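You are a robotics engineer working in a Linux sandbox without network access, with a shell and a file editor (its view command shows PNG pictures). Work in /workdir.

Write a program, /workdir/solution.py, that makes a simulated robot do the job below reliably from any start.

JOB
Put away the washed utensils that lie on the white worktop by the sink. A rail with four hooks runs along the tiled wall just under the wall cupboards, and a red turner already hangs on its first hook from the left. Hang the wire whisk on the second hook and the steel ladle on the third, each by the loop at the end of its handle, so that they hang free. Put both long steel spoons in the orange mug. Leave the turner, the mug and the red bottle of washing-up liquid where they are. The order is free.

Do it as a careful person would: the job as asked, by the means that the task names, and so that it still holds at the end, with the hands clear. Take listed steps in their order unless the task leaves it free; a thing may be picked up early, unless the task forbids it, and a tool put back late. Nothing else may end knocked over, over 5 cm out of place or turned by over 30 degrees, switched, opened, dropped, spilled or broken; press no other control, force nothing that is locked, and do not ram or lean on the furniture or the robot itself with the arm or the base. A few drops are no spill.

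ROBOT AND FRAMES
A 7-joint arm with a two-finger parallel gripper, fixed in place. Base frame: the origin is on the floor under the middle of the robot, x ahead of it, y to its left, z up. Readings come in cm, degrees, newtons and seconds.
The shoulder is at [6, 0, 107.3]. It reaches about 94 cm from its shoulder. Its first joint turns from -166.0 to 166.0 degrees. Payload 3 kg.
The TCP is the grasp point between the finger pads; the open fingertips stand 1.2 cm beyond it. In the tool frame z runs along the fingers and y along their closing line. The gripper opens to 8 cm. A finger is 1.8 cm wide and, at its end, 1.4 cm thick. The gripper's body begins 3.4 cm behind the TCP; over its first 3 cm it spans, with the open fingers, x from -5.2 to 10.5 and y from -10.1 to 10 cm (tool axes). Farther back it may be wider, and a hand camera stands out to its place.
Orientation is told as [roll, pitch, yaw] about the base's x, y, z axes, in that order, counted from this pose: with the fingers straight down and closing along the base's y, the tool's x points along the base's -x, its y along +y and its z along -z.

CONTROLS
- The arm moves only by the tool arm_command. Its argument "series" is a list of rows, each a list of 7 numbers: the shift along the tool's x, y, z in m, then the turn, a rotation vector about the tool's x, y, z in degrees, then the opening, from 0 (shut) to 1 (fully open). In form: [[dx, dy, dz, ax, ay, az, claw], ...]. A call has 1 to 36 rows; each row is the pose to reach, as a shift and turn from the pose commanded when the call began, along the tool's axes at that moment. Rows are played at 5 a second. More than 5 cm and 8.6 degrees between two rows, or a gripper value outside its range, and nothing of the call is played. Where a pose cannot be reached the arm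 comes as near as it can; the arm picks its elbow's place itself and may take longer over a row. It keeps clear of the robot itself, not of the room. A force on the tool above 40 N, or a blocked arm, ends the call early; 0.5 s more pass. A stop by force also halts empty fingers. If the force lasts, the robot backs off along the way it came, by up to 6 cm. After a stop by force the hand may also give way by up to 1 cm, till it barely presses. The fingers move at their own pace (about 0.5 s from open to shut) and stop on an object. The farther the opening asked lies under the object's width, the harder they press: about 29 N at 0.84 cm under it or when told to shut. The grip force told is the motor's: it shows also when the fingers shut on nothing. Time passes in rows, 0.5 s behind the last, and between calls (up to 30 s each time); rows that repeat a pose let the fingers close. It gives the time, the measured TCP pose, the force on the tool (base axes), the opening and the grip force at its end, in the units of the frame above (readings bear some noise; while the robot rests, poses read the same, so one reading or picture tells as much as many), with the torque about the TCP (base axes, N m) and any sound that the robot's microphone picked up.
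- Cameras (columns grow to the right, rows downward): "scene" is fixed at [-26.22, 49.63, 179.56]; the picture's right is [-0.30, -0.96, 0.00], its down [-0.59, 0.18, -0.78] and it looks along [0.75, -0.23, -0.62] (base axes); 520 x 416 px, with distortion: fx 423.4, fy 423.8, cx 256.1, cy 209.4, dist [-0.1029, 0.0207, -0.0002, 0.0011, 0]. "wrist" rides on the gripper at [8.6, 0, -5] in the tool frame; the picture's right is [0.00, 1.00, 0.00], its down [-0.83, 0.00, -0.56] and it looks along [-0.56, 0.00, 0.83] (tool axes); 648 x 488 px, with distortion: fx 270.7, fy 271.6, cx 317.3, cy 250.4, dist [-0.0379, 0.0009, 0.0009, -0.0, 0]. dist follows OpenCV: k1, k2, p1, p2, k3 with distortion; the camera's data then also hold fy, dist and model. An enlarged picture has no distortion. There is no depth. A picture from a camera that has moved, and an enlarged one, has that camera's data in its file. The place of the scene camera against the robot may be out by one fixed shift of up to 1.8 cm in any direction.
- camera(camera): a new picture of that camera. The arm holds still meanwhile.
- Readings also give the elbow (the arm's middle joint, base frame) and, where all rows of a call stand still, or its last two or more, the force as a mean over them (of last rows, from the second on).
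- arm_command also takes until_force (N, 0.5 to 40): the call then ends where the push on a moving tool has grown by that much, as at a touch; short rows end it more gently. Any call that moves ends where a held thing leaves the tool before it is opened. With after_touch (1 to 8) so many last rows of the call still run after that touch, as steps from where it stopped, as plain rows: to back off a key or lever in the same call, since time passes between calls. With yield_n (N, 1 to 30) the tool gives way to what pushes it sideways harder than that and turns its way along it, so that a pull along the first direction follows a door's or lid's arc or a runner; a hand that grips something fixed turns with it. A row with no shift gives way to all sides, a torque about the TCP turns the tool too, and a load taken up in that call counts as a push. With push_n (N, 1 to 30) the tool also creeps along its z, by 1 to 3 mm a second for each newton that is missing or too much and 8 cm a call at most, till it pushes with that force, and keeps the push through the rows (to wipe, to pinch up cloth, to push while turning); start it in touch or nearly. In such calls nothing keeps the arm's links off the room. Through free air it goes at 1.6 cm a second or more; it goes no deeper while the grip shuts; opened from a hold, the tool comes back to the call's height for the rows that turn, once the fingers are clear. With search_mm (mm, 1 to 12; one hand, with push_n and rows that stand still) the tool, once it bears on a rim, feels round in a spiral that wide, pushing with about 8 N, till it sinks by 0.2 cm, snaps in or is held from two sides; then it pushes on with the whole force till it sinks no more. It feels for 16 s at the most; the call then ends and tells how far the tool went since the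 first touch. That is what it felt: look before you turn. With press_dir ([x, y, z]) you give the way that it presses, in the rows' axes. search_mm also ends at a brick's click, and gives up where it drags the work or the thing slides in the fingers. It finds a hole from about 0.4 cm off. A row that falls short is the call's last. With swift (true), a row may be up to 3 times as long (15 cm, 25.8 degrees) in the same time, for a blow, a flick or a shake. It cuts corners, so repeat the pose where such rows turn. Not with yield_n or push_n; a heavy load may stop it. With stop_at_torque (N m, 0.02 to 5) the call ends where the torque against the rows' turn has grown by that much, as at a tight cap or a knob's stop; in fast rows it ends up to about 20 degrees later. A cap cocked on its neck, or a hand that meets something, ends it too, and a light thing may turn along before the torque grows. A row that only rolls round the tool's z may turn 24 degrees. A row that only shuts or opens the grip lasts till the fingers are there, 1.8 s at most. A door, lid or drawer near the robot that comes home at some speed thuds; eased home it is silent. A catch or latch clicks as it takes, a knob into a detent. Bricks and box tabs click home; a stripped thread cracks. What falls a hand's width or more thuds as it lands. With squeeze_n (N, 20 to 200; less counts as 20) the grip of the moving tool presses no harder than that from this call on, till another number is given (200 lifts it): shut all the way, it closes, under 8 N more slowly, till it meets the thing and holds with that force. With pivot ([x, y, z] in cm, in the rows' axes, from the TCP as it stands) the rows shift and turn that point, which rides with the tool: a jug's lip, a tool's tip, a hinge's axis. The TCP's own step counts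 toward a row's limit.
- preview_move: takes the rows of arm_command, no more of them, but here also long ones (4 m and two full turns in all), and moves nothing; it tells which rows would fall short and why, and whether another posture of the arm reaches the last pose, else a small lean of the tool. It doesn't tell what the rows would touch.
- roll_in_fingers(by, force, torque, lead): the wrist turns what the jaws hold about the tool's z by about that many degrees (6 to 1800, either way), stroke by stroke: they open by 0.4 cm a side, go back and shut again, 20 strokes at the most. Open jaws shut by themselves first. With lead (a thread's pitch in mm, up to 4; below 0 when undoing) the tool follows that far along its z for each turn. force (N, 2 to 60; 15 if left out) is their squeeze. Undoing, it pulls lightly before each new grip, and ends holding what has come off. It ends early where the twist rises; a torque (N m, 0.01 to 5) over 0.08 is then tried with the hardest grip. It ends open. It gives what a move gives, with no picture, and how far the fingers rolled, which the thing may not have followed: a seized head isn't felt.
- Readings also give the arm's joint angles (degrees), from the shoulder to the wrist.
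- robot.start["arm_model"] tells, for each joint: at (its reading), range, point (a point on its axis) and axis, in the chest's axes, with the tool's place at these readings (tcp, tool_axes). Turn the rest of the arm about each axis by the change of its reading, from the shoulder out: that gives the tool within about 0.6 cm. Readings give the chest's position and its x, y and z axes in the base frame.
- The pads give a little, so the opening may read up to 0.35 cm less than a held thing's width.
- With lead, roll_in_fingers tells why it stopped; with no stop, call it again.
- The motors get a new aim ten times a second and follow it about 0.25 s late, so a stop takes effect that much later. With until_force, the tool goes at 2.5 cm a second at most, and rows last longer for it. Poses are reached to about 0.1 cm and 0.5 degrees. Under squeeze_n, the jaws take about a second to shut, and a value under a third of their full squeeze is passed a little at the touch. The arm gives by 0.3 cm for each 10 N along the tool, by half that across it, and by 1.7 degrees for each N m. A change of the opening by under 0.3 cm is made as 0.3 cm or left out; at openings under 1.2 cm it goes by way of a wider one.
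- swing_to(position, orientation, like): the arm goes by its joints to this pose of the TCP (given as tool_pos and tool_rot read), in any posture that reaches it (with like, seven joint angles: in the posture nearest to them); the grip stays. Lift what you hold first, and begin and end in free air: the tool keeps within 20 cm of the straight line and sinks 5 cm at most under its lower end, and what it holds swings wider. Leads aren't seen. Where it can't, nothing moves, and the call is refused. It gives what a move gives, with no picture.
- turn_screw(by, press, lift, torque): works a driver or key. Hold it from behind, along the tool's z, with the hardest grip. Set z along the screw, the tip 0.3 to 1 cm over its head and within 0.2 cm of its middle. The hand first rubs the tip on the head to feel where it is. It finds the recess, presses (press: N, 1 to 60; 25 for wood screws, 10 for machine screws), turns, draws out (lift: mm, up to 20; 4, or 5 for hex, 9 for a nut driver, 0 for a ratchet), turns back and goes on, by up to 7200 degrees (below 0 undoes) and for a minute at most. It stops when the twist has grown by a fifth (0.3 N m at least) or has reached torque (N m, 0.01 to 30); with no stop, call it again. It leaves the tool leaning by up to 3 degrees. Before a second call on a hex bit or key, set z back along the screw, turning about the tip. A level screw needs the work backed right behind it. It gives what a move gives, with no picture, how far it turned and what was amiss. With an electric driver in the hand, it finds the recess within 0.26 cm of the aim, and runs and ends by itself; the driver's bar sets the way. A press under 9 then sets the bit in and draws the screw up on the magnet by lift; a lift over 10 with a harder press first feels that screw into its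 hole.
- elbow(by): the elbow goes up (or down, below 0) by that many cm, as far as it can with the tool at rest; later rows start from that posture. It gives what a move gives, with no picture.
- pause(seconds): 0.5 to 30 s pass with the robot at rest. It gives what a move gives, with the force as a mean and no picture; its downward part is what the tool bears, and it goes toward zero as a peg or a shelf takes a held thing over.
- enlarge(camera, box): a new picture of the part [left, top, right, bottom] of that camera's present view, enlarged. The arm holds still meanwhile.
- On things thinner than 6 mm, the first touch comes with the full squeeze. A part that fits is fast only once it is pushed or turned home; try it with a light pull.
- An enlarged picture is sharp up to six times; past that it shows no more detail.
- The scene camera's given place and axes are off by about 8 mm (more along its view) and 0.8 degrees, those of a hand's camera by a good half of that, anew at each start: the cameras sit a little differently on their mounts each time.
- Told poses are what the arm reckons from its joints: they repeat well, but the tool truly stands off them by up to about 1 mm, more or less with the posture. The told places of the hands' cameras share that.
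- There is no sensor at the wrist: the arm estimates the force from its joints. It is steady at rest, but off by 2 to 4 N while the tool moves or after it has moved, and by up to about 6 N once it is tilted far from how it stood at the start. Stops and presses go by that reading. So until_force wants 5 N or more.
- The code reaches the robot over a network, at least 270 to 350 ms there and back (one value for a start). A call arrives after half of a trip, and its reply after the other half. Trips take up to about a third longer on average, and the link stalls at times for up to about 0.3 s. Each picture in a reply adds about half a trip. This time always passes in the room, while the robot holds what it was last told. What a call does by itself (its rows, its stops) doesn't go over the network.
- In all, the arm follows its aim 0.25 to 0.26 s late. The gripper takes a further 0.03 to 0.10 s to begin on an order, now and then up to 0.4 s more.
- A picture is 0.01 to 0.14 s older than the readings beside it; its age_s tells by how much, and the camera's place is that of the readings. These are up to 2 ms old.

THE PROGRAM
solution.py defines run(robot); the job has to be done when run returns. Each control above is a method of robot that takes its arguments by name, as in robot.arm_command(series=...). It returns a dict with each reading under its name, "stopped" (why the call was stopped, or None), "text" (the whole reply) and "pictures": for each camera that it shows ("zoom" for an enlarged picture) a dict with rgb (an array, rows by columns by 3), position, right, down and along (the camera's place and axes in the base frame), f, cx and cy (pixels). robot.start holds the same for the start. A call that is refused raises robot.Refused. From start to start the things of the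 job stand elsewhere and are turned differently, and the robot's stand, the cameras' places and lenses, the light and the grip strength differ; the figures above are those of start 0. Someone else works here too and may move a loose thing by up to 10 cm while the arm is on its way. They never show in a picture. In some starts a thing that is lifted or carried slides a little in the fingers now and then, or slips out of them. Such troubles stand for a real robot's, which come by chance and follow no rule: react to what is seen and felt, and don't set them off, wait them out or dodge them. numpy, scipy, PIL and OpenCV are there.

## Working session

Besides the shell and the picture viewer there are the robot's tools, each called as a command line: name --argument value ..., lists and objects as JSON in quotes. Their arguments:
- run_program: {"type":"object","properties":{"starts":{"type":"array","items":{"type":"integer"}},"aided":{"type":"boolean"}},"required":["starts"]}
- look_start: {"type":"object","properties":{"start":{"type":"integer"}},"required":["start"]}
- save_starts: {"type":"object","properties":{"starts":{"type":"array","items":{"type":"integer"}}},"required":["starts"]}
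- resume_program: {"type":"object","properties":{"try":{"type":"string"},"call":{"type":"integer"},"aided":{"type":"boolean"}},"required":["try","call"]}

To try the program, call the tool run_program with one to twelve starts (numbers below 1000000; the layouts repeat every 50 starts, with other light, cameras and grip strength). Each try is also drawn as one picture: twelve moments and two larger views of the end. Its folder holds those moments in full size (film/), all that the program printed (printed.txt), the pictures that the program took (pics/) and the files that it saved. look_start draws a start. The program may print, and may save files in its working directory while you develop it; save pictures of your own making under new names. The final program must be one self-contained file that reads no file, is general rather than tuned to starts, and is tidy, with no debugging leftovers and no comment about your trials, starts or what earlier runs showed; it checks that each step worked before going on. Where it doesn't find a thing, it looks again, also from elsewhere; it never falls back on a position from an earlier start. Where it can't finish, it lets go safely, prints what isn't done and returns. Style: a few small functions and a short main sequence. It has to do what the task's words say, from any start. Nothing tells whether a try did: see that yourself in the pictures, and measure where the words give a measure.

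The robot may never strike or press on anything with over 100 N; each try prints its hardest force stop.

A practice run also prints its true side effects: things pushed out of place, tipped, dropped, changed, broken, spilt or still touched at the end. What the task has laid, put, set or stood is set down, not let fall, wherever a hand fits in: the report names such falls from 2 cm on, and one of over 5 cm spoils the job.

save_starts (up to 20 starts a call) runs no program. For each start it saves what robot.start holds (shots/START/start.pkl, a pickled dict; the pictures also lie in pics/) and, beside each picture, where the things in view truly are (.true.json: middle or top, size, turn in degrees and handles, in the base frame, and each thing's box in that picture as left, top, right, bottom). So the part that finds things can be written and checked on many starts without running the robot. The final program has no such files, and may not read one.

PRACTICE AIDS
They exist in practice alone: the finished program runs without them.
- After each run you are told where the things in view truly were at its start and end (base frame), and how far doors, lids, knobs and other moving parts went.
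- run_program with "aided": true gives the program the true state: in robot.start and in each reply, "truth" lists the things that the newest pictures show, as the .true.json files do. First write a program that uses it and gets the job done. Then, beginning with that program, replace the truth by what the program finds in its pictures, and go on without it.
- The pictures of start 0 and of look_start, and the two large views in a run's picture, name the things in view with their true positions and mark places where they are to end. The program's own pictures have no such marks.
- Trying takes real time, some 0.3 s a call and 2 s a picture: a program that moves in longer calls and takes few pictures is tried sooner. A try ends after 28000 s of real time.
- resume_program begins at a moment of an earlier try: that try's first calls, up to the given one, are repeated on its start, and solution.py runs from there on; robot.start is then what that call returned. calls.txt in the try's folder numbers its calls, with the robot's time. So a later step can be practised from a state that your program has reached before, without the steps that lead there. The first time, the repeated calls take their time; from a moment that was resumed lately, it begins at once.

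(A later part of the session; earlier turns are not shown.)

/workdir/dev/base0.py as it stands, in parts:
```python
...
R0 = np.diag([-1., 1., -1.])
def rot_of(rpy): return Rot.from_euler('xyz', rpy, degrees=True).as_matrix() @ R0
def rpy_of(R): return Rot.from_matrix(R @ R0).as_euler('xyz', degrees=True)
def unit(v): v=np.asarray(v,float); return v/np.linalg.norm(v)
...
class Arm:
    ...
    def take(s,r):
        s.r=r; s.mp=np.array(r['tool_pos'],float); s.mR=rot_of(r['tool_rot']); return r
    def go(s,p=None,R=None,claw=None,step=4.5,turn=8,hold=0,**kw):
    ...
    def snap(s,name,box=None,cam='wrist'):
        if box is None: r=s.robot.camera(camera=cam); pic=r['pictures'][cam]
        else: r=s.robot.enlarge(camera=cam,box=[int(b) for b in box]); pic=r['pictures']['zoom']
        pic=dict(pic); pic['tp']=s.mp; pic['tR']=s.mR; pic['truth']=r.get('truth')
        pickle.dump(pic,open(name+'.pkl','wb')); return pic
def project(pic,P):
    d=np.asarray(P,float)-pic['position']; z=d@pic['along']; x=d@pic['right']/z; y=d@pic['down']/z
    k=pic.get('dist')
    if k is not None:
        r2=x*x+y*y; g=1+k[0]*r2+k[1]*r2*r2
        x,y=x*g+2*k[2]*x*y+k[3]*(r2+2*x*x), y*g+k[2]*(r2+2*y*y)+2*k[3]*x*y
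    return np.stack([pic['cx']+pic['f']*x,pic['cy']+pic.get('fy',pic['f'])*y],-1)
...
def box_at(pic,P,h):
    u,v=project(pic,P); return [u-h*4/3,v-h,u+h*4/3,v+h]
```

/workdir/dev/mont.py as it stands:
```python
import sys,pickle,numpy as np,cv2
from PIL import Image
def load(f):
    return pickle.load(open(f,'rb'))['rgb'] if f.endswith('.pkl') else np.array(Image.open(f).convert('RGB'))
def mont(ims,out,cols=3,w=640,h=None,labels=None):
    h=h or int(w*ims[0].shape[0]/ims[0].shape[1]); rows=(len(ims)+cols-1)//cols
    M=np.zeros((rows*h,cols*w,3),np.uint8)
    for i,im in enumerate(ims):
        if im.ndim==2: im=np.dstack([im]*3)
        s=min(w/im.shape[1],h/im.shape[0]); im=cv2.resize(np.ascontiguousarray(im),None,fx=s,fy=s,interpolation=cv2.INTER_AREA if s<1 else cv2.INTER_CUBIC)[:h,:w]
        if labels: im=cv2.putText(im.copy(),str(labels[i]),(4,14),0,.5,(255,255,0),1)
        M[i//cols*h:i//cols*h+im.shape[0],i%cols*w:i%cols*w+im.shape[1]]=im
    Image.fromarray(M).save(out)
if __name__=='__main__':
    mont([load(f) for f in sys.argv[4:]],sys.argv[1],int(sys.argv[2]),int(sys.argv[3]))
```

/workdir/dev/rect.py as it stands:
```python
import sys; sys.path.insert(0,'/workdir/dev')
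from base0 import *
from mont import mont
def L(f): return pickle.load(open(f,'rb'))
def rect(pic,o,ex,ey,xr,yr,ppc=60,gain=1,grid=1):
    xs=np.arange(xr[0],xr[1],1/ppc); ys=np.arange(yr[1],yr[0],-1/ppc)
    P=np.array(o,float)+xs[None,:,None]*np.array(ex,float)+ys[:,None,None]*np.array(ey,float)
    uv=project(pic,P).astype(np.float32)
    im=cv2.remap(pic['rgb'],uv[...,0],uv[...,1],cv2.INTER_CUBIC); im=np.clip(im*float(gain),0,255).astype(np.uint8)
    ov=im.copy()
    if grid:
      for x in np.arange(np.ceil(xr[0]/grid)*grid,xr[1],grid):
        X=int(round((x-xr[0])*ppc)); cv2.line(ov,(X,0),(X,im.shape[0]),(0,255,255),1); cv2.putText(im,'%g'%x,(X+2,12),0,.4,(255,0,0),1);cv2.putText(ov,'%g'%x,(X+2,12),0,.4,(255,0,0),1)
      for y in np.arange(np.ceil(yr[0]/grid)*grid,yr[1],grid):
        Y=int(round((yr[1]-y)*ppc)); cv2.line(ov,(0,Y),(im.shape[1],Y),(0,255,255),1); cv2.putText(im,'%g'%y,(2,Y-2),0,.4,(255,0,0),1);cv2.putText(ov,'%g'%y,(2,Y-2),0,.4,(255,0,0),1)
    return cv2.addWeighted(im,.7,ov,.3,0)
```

View /workdir/v/a.png

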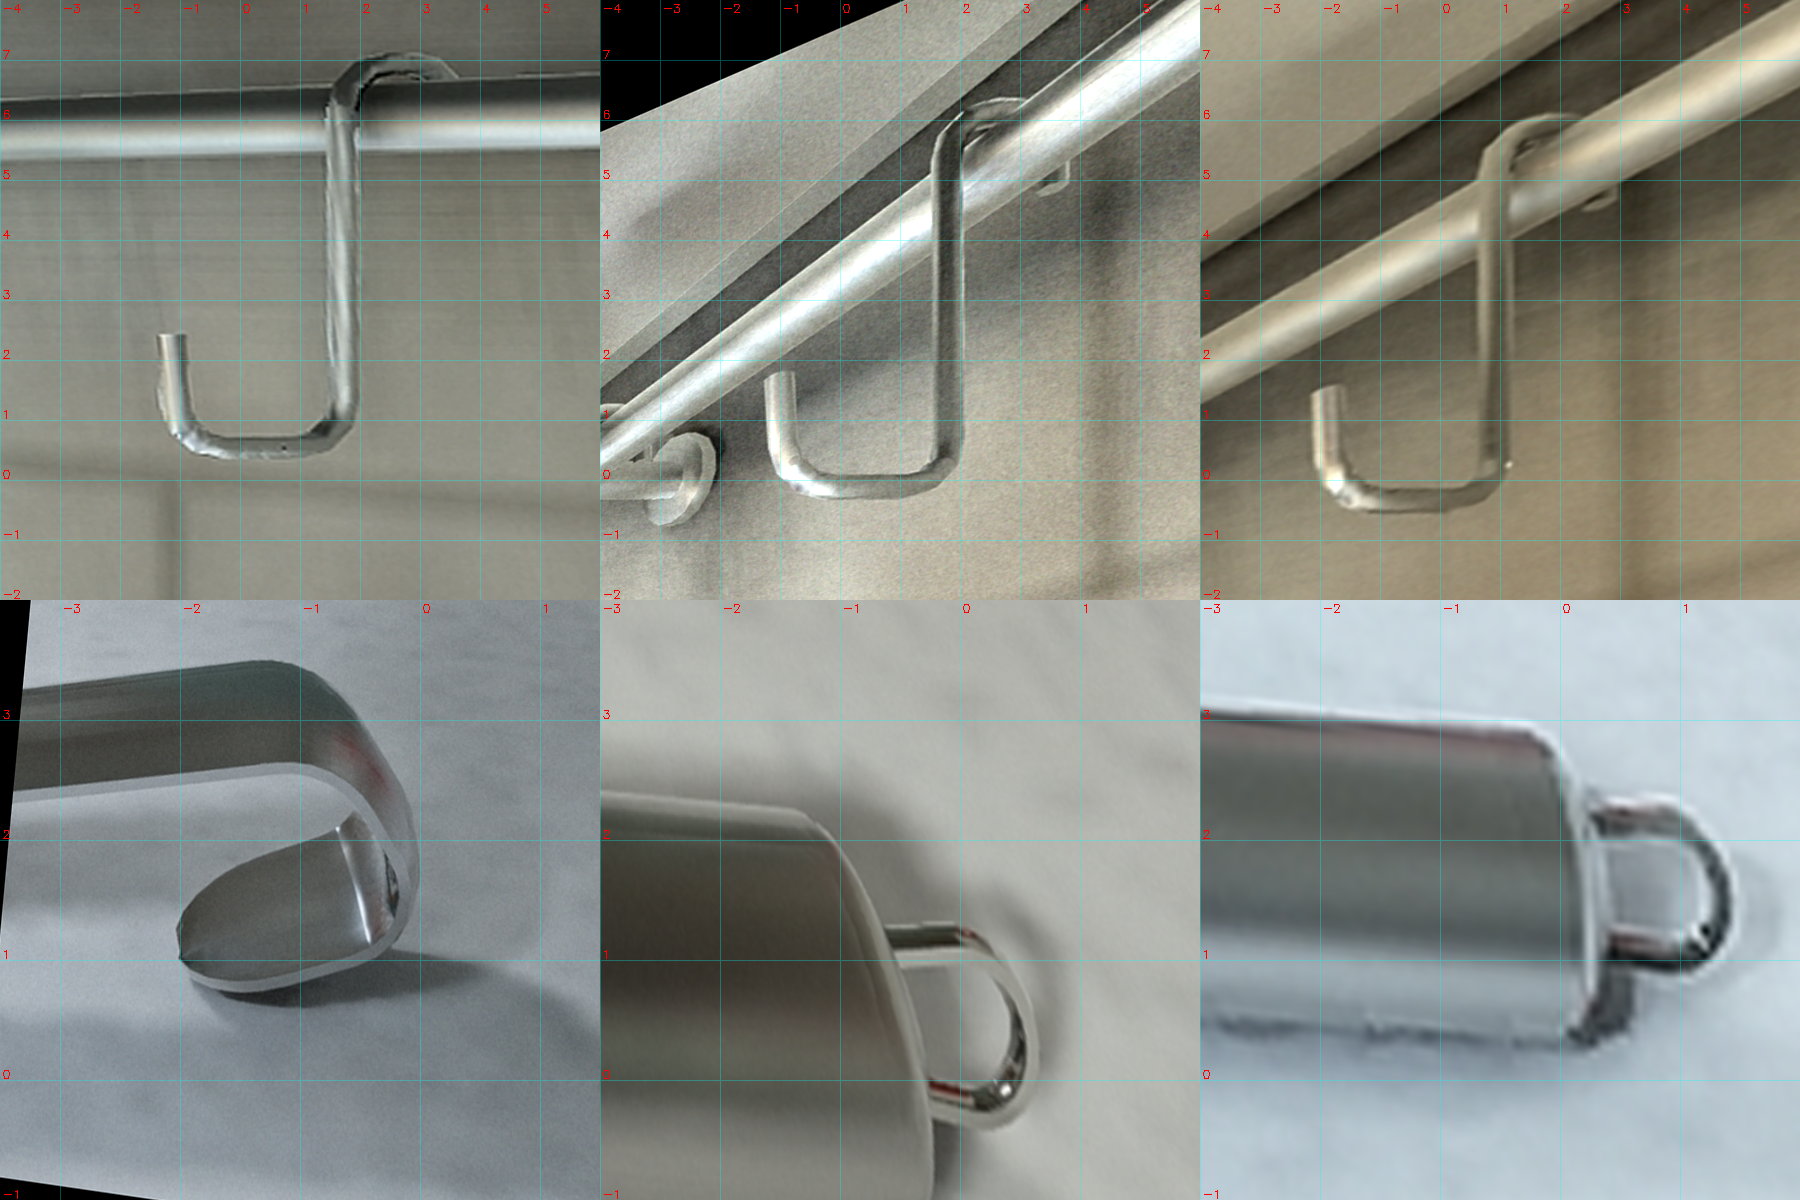

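```bash
cd /workdir; cat > dev/truth.py <<'EOF'
import sys; sys.path.insert(0,'/workdir/dev')
from rect import *
import json
def things(s):
    T={}
    for c in ('scene','wrist'):
        for t in json.load(open(f'/workdir/shots/{s}/pics/000_{c}.true.json'))['things']:
            T[(t['name'],tuple(t.get('centre',[0])))]=t
    return list(T.values())
def kframe(s):
    for t in things(s):
        if 'hook' in t['name']:
            y=np.radians(t['yaw']+90); U=np.array([np.cos(y),np.sin(y),0]); V=np.array([-U[1],U[0],0])
            o=np.array(t['top'])+(10*V if 'third' in t['name'] else 0); o[2]=0
            return o,U,V
def start(s): return L(f'/workdir/shots/{s}/start.pkl')
EOF
python3 - <<'EOF'
import sys; sys.path.insert(0,'/workdir/dev')
from truth import *
ims=[]
for s in (2,4,7,24,25,36):
    o,U,V=kframe(s)
    ims.append(rect(start(s)['pictures']['wrist'],o+[0,0,91],-V,U,(-60,110),(-75,15),5.2,grid=10))
mont(ims,'v/a.png',2,884)
EOF
```

```text
(no output)
```

View /workdir/v/a.png

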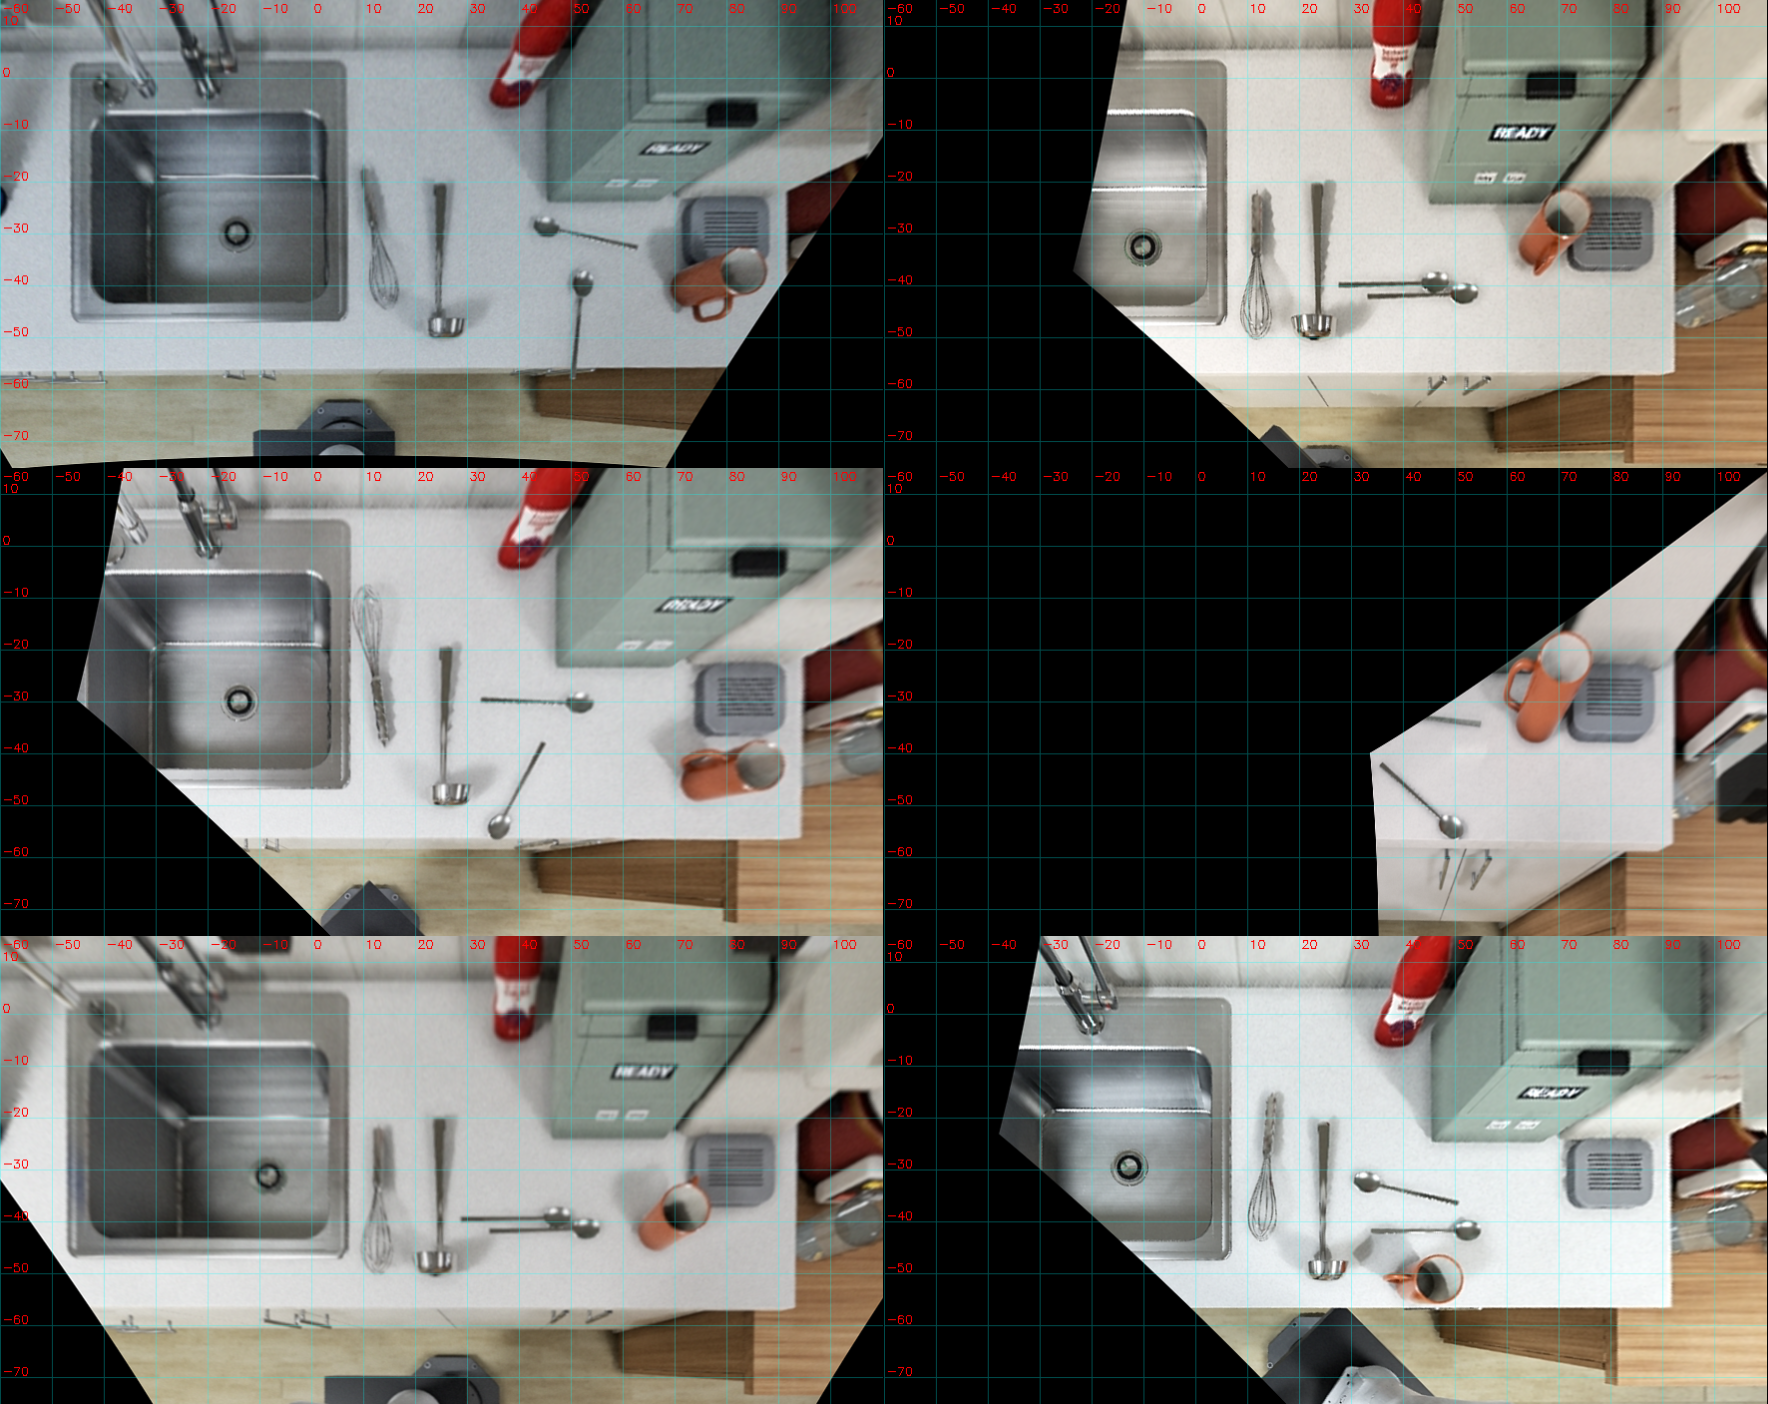

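```bash
cd /workdir; python3 - <<'EOF'
import sys; sys.path.insert(0,'/workdir/dev')
from truth import *
print(cv2.__version__, hasattr(cv2,'SIFT_create')); import scipy; print(scipy.__version__, np.__version__)
DH=[(0,0,0),(0,0,-90),(0,31.6,90),(8.25,0,90),(-8.25,38.4,-90),(0,0,90),(8.8,0,90)]
def fk(j,s5=1):
    q=np.radians([j[0],j[1],j[2],-j[3],s5*j[4],180-j[5],j[6]+45])
    T=np.eye(4); T[:3,3]=[6,0,107.3]; out=[]
    for (a,d,al),t in zip(DH,q):
        al=np.radians(al); ca,sa,c,s=np.cos(al),np.sin(al),np.cos(t),np.sin(t)
        T=T@np.array([[c,-s,0,a],[s*ca,c*ca,-sa,-sa*d],[s*sa,c*sa,ca,ca*d],[0,0,0,1]]); out.append(T)
    return out
np.set_printoptions(precision=3,suppress=True)
data=[(start(s)['joint angles'],start(s)['tool_pos'],start(s)['tool_rot']) for s in (0,1,24,26)]
data+=[([0.0,-30.6,1.7,133.0,-79.9,1.1,81.3],[56.74,9.98,135.37],[1.2,-77.5,-1.1]),([89.6,-72.2,-64.8,112.7,-44.4,28.7,-18.5],[67.2,-5.76,137.46],[-0.5,-77.6,39.5]),([104.7,-59.1,-74.1,82.8,-15.2,45.7,-44.4],[75.24,-7.77,141.18],[-0.4,-73.9,48.6])]
for j,p,r in data:
    T=fk(j)[-1]; print(T[:3,:3].T@(np.array(p)-T[:3,3]), Rot.from_matrix(T[:3,:3].T@rot_of(r)).as_rotvec(degrees=True))
m=start(0)['arm_model']; print([ (fk(m['at'])[i][:3,2]@m['axis'][i]).round(3) for i in range(7)])
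r4='runs/004_start3/'; r5='runs/005_start2/'
ims=[rect(L(r4+'hook.pkl'),[97,15,0],[0,-1,0],[0,0,1],(-30,40),(115,160),10,gain=1.8,grid=5),
rect(L(r4+'hook2.pkl'),[97,15,0],[0,-1,0],[0,0,1],(-30,40),(115,160),10,gain=1.8,grid=5)]
o,U,V=kframe(2); ims.append(rect(start(2)['pictures']['scene'],o+20.3*V,U,[0,0,1],(-45,25),(88,133),10,grid=5))
o,U,V=kframe(2); ims.append(rect(start(2)['pictures']['scene'],o-71*V,U,[0,0,1],(-65,20),(88,170),6,grid=5))
o,U,V=kframe(9); ims.append(rect(start(9)['pictures']['scene'],o-37*U,-V,[0,0,1],(30,110),(88,140),8,grid=5))
o,U,V=kframe(7); ims.append(rect(start(7)['pictures']['scene'],o-91*V,U,[0,0,1],(-60,10),(88,140),8,grid=5))
mont(ims,'v/a.png',2,720,490)
EOF
```

```text
4.12.0 True
1.16.1 2.3.5
[ 0.003  0.047 20.716] [ -0.056  -0.03  135.052]
[-0.029 -0.016 20.697] [ -0.002   0.104 134.975]
[-0.053 -0.009 20.673] [ -0.034  -0.055 134.997]
[-0.034 -0.032 20.723] [  0.066   0.009 135.034]
[ 0.035 -0.015 20.679] [  0.117  -0.007 134.999]
[ 0.037  0.01  20.731] [  0.011  -0.092 134.945]
[ 0.023 -0.027 20.676] [  0.086  -0.039 135.006]
[np.float64(1.0), np.float64(1.0), np.float64(1.0), np.float64(-1.0), np.float64(1.0), np.float64(-1.0), np.float64(1.0)]
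```

View /workdir/v/a.png

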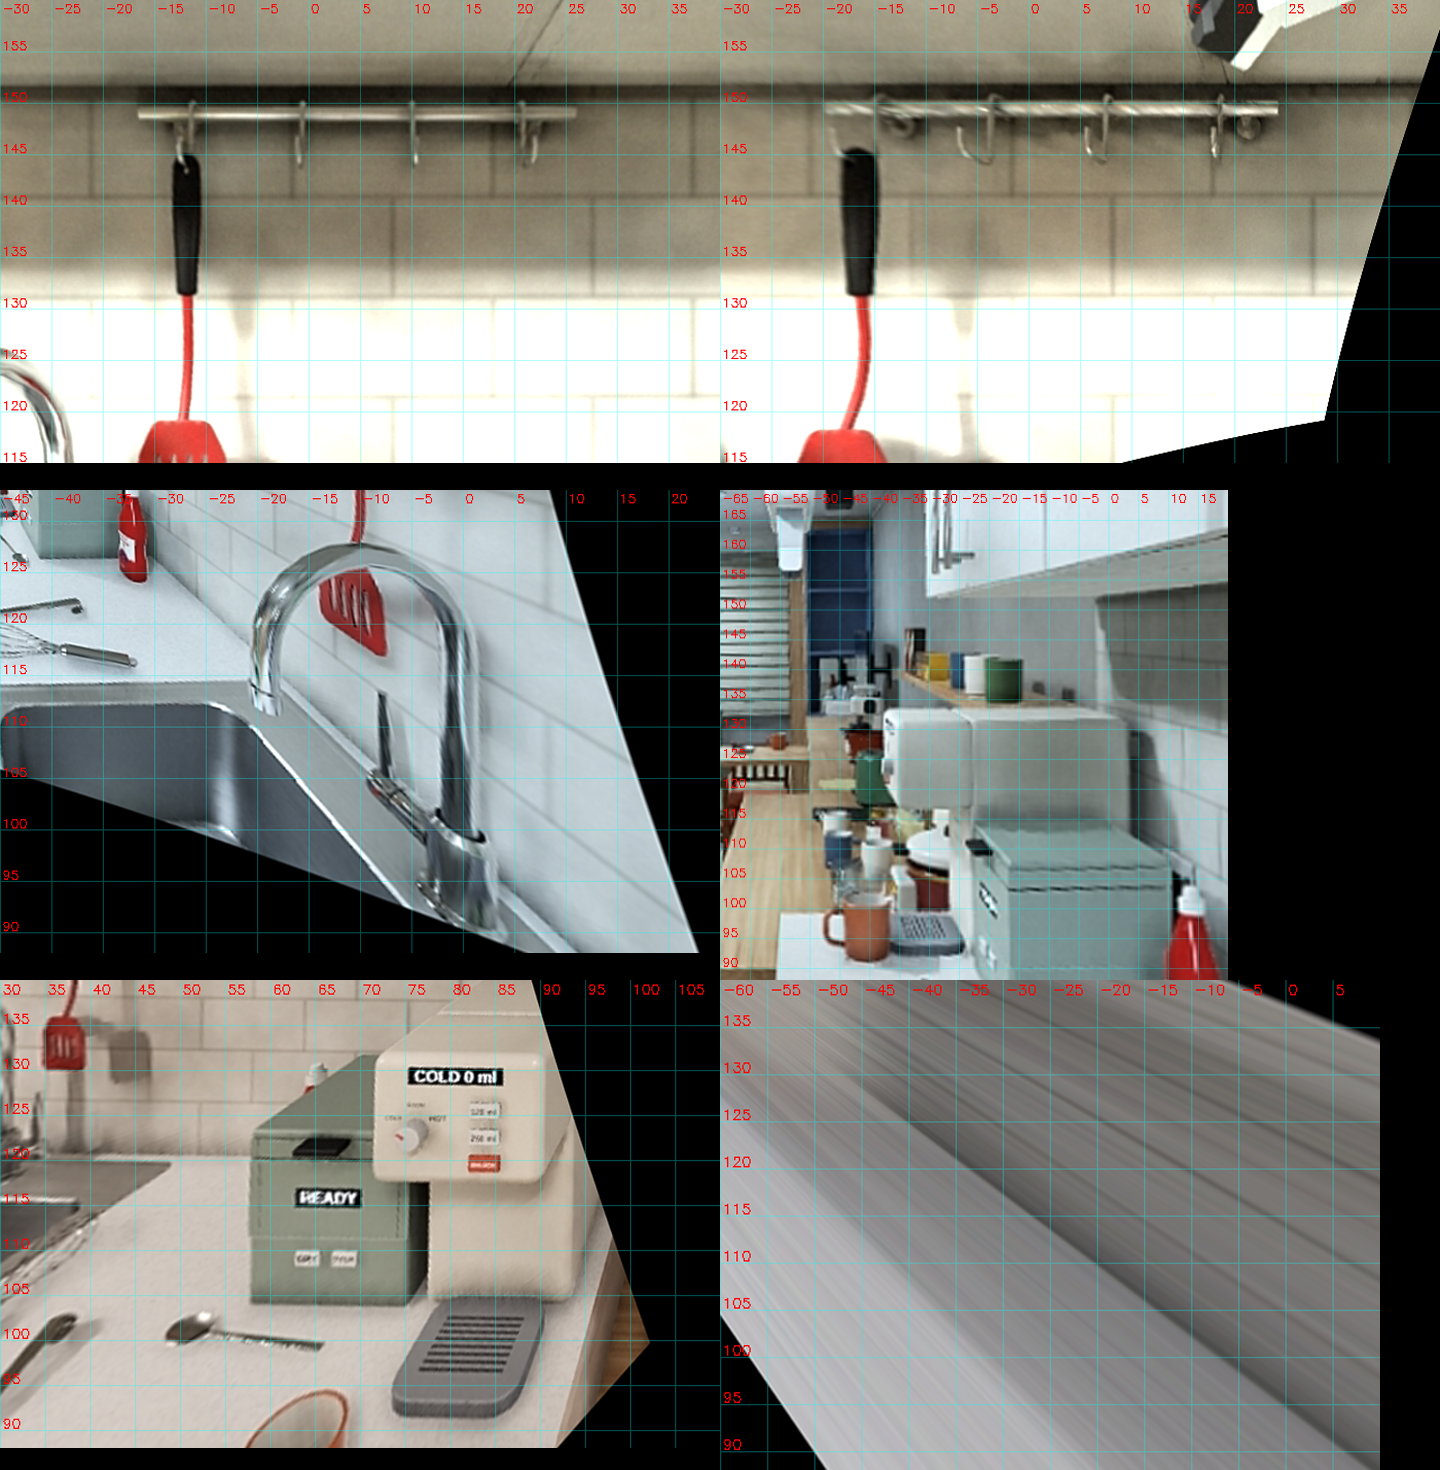

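```bash
cd /workdir; cat > dev/ex3.py <<'EOF'
DH=[(0,0,0),(0,0,-90),(0,31.6,90),(8.25,0,90),(-8.25,38.4,-90),(0,0,90),(8.8,0,90)]
def fk(j):
    q=np.radians([j[0],j[1],j[2],-j[3],j[4],180-j[5],j[6]+180])
    T=np.eye(4); T[:3,3]=[6,0,107.3]
    for (a,d,al),t in zip(DH,q):
        al=np.radians(al); ca,sa,c,s=np.cos(al),np.sin(al),np.cos(t),np.sin(t)
        T=T@np.array([[c,-s,0,a],[s*ca,c*ca,-sa,-sa*d],[s*sa,c*sa,ca,ca*d],[0,0,0,1]])
    return T[:3,3]+20.7*T[:3,2],T[:3,:3]
def run(robot):
    a=Arm(robot); sc=robot.start['pictures']['scene']
    a.go([33,15,128],R0)
    a.snap('h0',box_at(sc,a.p+[0,0,10],90),'scene')
    a.go(None,Rot.from_euler('z',-80,degrees=True).as_matrix()@R0)
    a.snap('h1',box_at(sc,a.p+[0,0,10],90),'scene')
    a.snap('h2',box_at(sc,a.p+[0,0,2],40),'scene')
    a.go(claw=0,hold=4); print(a.r['text'])
    a.snap('h3',box_at(sc,a.p+[0,0,2],40),'scene'); a.snap('w3')
    a.go(None,R0)
    a.snap('h4',box_at(sc,a.p+[0,0,2],40),'scene')
    j=np.array(a.r['joint angles'])
    for dj in ([10,0,0,0,0,0,0],[20,0,-20,0,10,0,0],[-40,5,10,10,-30,-20,60],[0,0,0,0,0,0,-150],[2,1,0,1,0,1,0],[0,-10,0,0,-50,-30,50],[-30,0,40,0,0,0,0]):
        j=j+dj; p,R=fk(j); t=a.r['time_s']; t0=time.time()
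        try:
            r=a.take(robot.swing_to(position=p.tolist(),orientation=rpy_of(R).tolist(),like=j.tolist()))
            print(dj,'dt',round(r['time_s']-t,1),'real',round(time.time()-t0,1),np.round(np.array(r['joint angles'])-j,1),np.round(a.mp-p,2),np.round(Rot.from_matrix(R.T@a.mR).as_rotvec(degrees=True),2),r['stopped'])
        except robot.Refused as e: print('refused',e)
    print(r['text'])
    print(robot.preview_move(series=[[0,0,0.5,0,0,0,1]]))
EOF
cat dev/base0.py dev/ex3.py > solution.py
```

```text
(no output)
```

run_program --starts '[2]'

```text
start 2: the program ran to its end; ended at 28 s after 18 calls; force stops 0; side effects: none; picture: runs/006_start2/film.png
truly, at the start (base frame, cm): long spoon middle [55.5, -47.6, 91.2], turned -12.0 degrees; mug middle [43.5, -67.6, 95.6], turned 171.0 degrees; whisk middle [55.0, -7.0, 93.7], turned -172.0 degrees; second utensil rail hook top [86.5, 5.0, 142.5], turned -90.0 degrees; ladle middle [50.0, -19.0, 95.4], turned 180.0 degrees; third utensil rail hook top [86.5, -5.0, 142.5], turned -90.0 degrees; long spoon middle [38.3, -46.1, 91.2], turned -95.0 degrees
truly, at the end (base frame, cm): long spoon middle [55.5, -47.6, 91.2], turned -12.0 degrees; mug middle [43.5, -67.6, 95.6], turned 171.0 degrees; whisk middle [55.0, -7.0, 93.7], turned -172.0 degrees; second utensil rail hook top [86.5, 5.0, 142.5], turned -90.0 degrees; ladle middle [50.0, -19.0, 95.4], turned 180.0 degrees; third utensil rail hook top [86.5, -5.0, 142.5], turned -90.0 degrees; long spoon middle [38.3, -46.1, 91.2], turned -95.0 degrees; turner middle [86.3, 15.0, 126.6], turned 180.0 degrees
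truly, parts that move: tap spout turns from 0 (shut) to 60 (open) degrees: 0 at the start, 0 to 0 on the way, 0 at the end
time_s: 9.0
tool_pos: [33.02, 14.99, 127.98]
tool_rot: [0.0, -0.1, -80.0]
ft_force: [-0.7, -1.3, 0.2]
mean force: [-0.85, -1.26, 0.17]
wrist_torque: [0.2, -0.16, -0.12]
gripper_width: 0.0
grip_force: 34.1
joint angles: [-5.7, -46.5, 20.0, 125.3, 14.4, 99.2, 90.7]
elbow: [-11.19, 4.49, 134.7]
joints allow a turn about the tool's z of: [0.0, -360.0]
chest position: [-0.01, -0.01, 107.32]
chest axes: [[1.0, 0.0, 0.0], [0.0, 1.0, 0.0], [0.0, 0.0, 1.0]]
[10, 0, 0, 0, 0, 0, 0] dt 1.8 real 1.2 [-1.  -0.1  0.7  0.   0.2  0.1 -0.4] [-0.01  0.01  0.  ] [ 0.24 -0.08 -0.03] None
[20, 0, -20, 0, 10, 0, 0] dt 1.5 real 1.3 [-2.1  0.3  1.3 -0.1  0.8  0.4 -1.2] [-0.03  0.01  0.03] [ 0.21 -0.04 -0.22] None
[-40, 5, 10, 10, -30, -20, 60] dt 2.5 real 2.0 [-1.1  0.   0.7  0.1  0.7 -0.1 -0.7] [-0.02 -0.04 -0.05] [-0.01  0.19 -0.06] None
[0, 0, 0, 0, 0, 0, -150] dt 4.6 real 3.9 [ 1.4  0.1 -1.  -0.1 -0.6  0.2  0.7] [ 0.04  0.03 -0.01] [-0.   -0.01 -0.04] None
[2, 1, 0, 1, 0, 1, 0] dt 1.1 real 0.9 [ 0.3  0.  -0.3  0.  -0.1  0.   0.2] [ 0.01 -0.01  0.  ] [-0.03 -0.04  0.09] None
[0, -10, 0, 0, -50, -30, 50] dt 2.2 real 2.2 [-1.2  0.1  0.6  0.   0.8 -0.6 -0.7] [ 0.03 -0.03 -0.01] [-0.07  0.09 -0.18] None
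refused it found no way there; nothing moved
time_s: 26.8
tool_pos: [48.47, -4.48, 138.77]
tool_rot: [-70.1, -1.7, 52.2]
ft_force: [1.2, 0.9, -2.4]
wrist_torque: [-0.74, -0.52, 0.12]
gripper_width: 0.0
grip_force: 33.9
joint angles: [8.3, -46.6, -2.6, 136.8, -64.4, 47.1, -17.6]
elbow: [-11.02, -2.91, 135.0]
chest position: [-0.01, -0.01, 107.32]
chest axes: [[1.0, 0.0, 0.0], [0.0, 1.0, 0.0], [0.0, 0.0, 1.0]]
{'stopped': None, 'text': 'every row is in reach', 'every row is in reach': '', 'pictures': {}}
```

```bash
cd /workdir; python3 - <<'EOF'
import sys; sys.path.insert(0,'/workdir/dev')
from rect import *
r='runs/006_start2/'
ims=[]
for n,ax,xr,yr,ppc,g in (('h0',0,(-15,15),(-3,27),20,2),('h1',1,(-15,15),(-3,27),20,2),('h4',0,(-7,7),(-3,11),43,1),('h2',1,(-7,7),(-3,11),43,1),('h3',1,(-7,7),(-3,11),43,1)):
    p=L(r+n+'.pkl'); ims.append(rect(p,p['tp'],p['tR'][:,ax],-p['tR'][:,2],xr,yr,ppc,grid=g))
ims.append(L(r+'w3.pkl')['rgb'])
mont(ims,'v/a.png',3,600)
EOF
```

```text
(no output)
```

View /workdir/v/a.png

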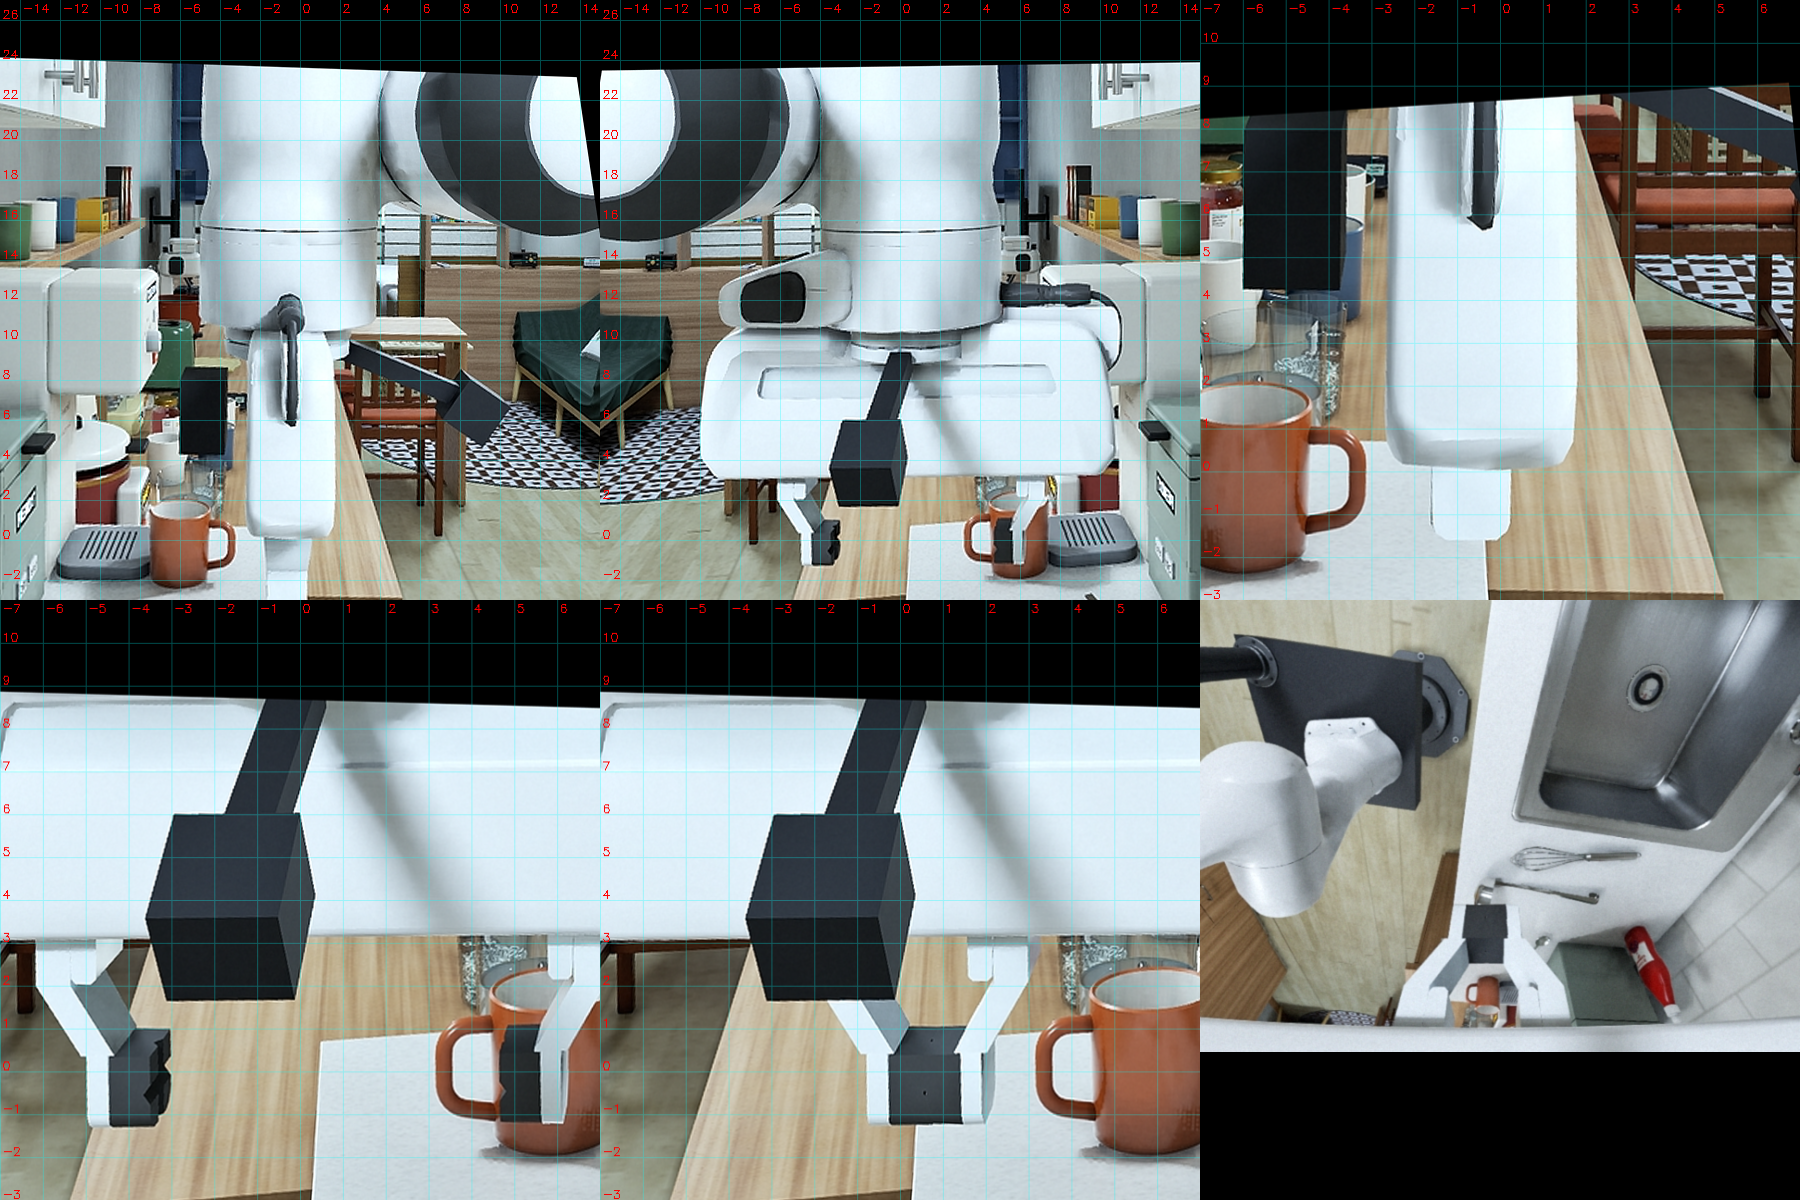

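```bash
cd /workdir; cat >> dev/rect.py <<'EOF'
def ray(pic,uv):
    x=np.array([[(uv[0]-pic['cx'])/pic['f'],(uv[1]-pic['cy'])/pic.get('fy',pic['f'])]])
    if pic.get('dist') is not None: x=cv2.undistortPoints(x[None],np.eye(3),np.array(pic['dist'],float))[0]
    return pic['along']+x[0,0]*pic['right']+x[0,1]*pic['down']
def hit(pic,uv,ax,val):
    d=ray(pic,uv); return pic['position']+d*(val-pic['position'][ax])/d[ax]
def drawbox(im,pic,lo,hi,col=(0,255,0)):
    import itertools
    C=np.array(list(itertools.product(*zip(lo,hi))),float)
    for i in range(8):
        for b in (1,2,4):
            if not i&b:
                P=np.linspace(C[i],C[i|b],20); P=P[(P-pic['position'])@pic['along']>3]
                if len(P)>1:
                    uv=project(pic,P); 
                    if np.abs(uv).max()<3000: cv2.polylines(im,[uv.astype(np.int32)],False,col,1)
EOF
python3 - <<'EOF'
import sys; sys.path.insert(0,'/workdir/dev')
from truth import *
p=L('runs/006_start2/w3.pkl'); print(hit(p,(63,65),2,74))
p=L('runs/004_start3/hook.pkl'); print(hit(p,(330,(1305-902)*1.08),2,151.6)-[91.5,15,0],hit(p,(330,(1322-902)*1.08),2,151.6)-[91.5,15,0])
def tri(obs):
    A=np.zeros((3,3));b=np.zeros(3)
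    for pic,uv in obs:
        d=unit(ray(pic,uv)); M=np.eye(3)-np.outer(d,d); A+=M; b+=M@pic['position']
    return np.linalg.solve(A,b)
S=lambda s:start(s)['pictures']['scene']
print(tri([(S(1),(355,340)),(S(5),(62,42)),(S(8),(460,195)),(S(6),(105,50))]))
ims=[]
for s in (1,5,6,8,3,7):
    im=S(s)['rgb'].copy(); drawbox(im,S(s),(-26,-2,141),(-12,22,150)); drawbox(im,S(s),(-22,7,74),(-17,12,141)); ims.append(im)
mont(ims,'v/a.png',3,520)
EOF
```

```text
[-15.71229731  16.75774055  74.        ]
[-25.90064345  -3.98718051 151.6       ] [-27.43388578  -4.05481698 151.6       ]
[-13.06154424  18.84082642 157.27661992]
```

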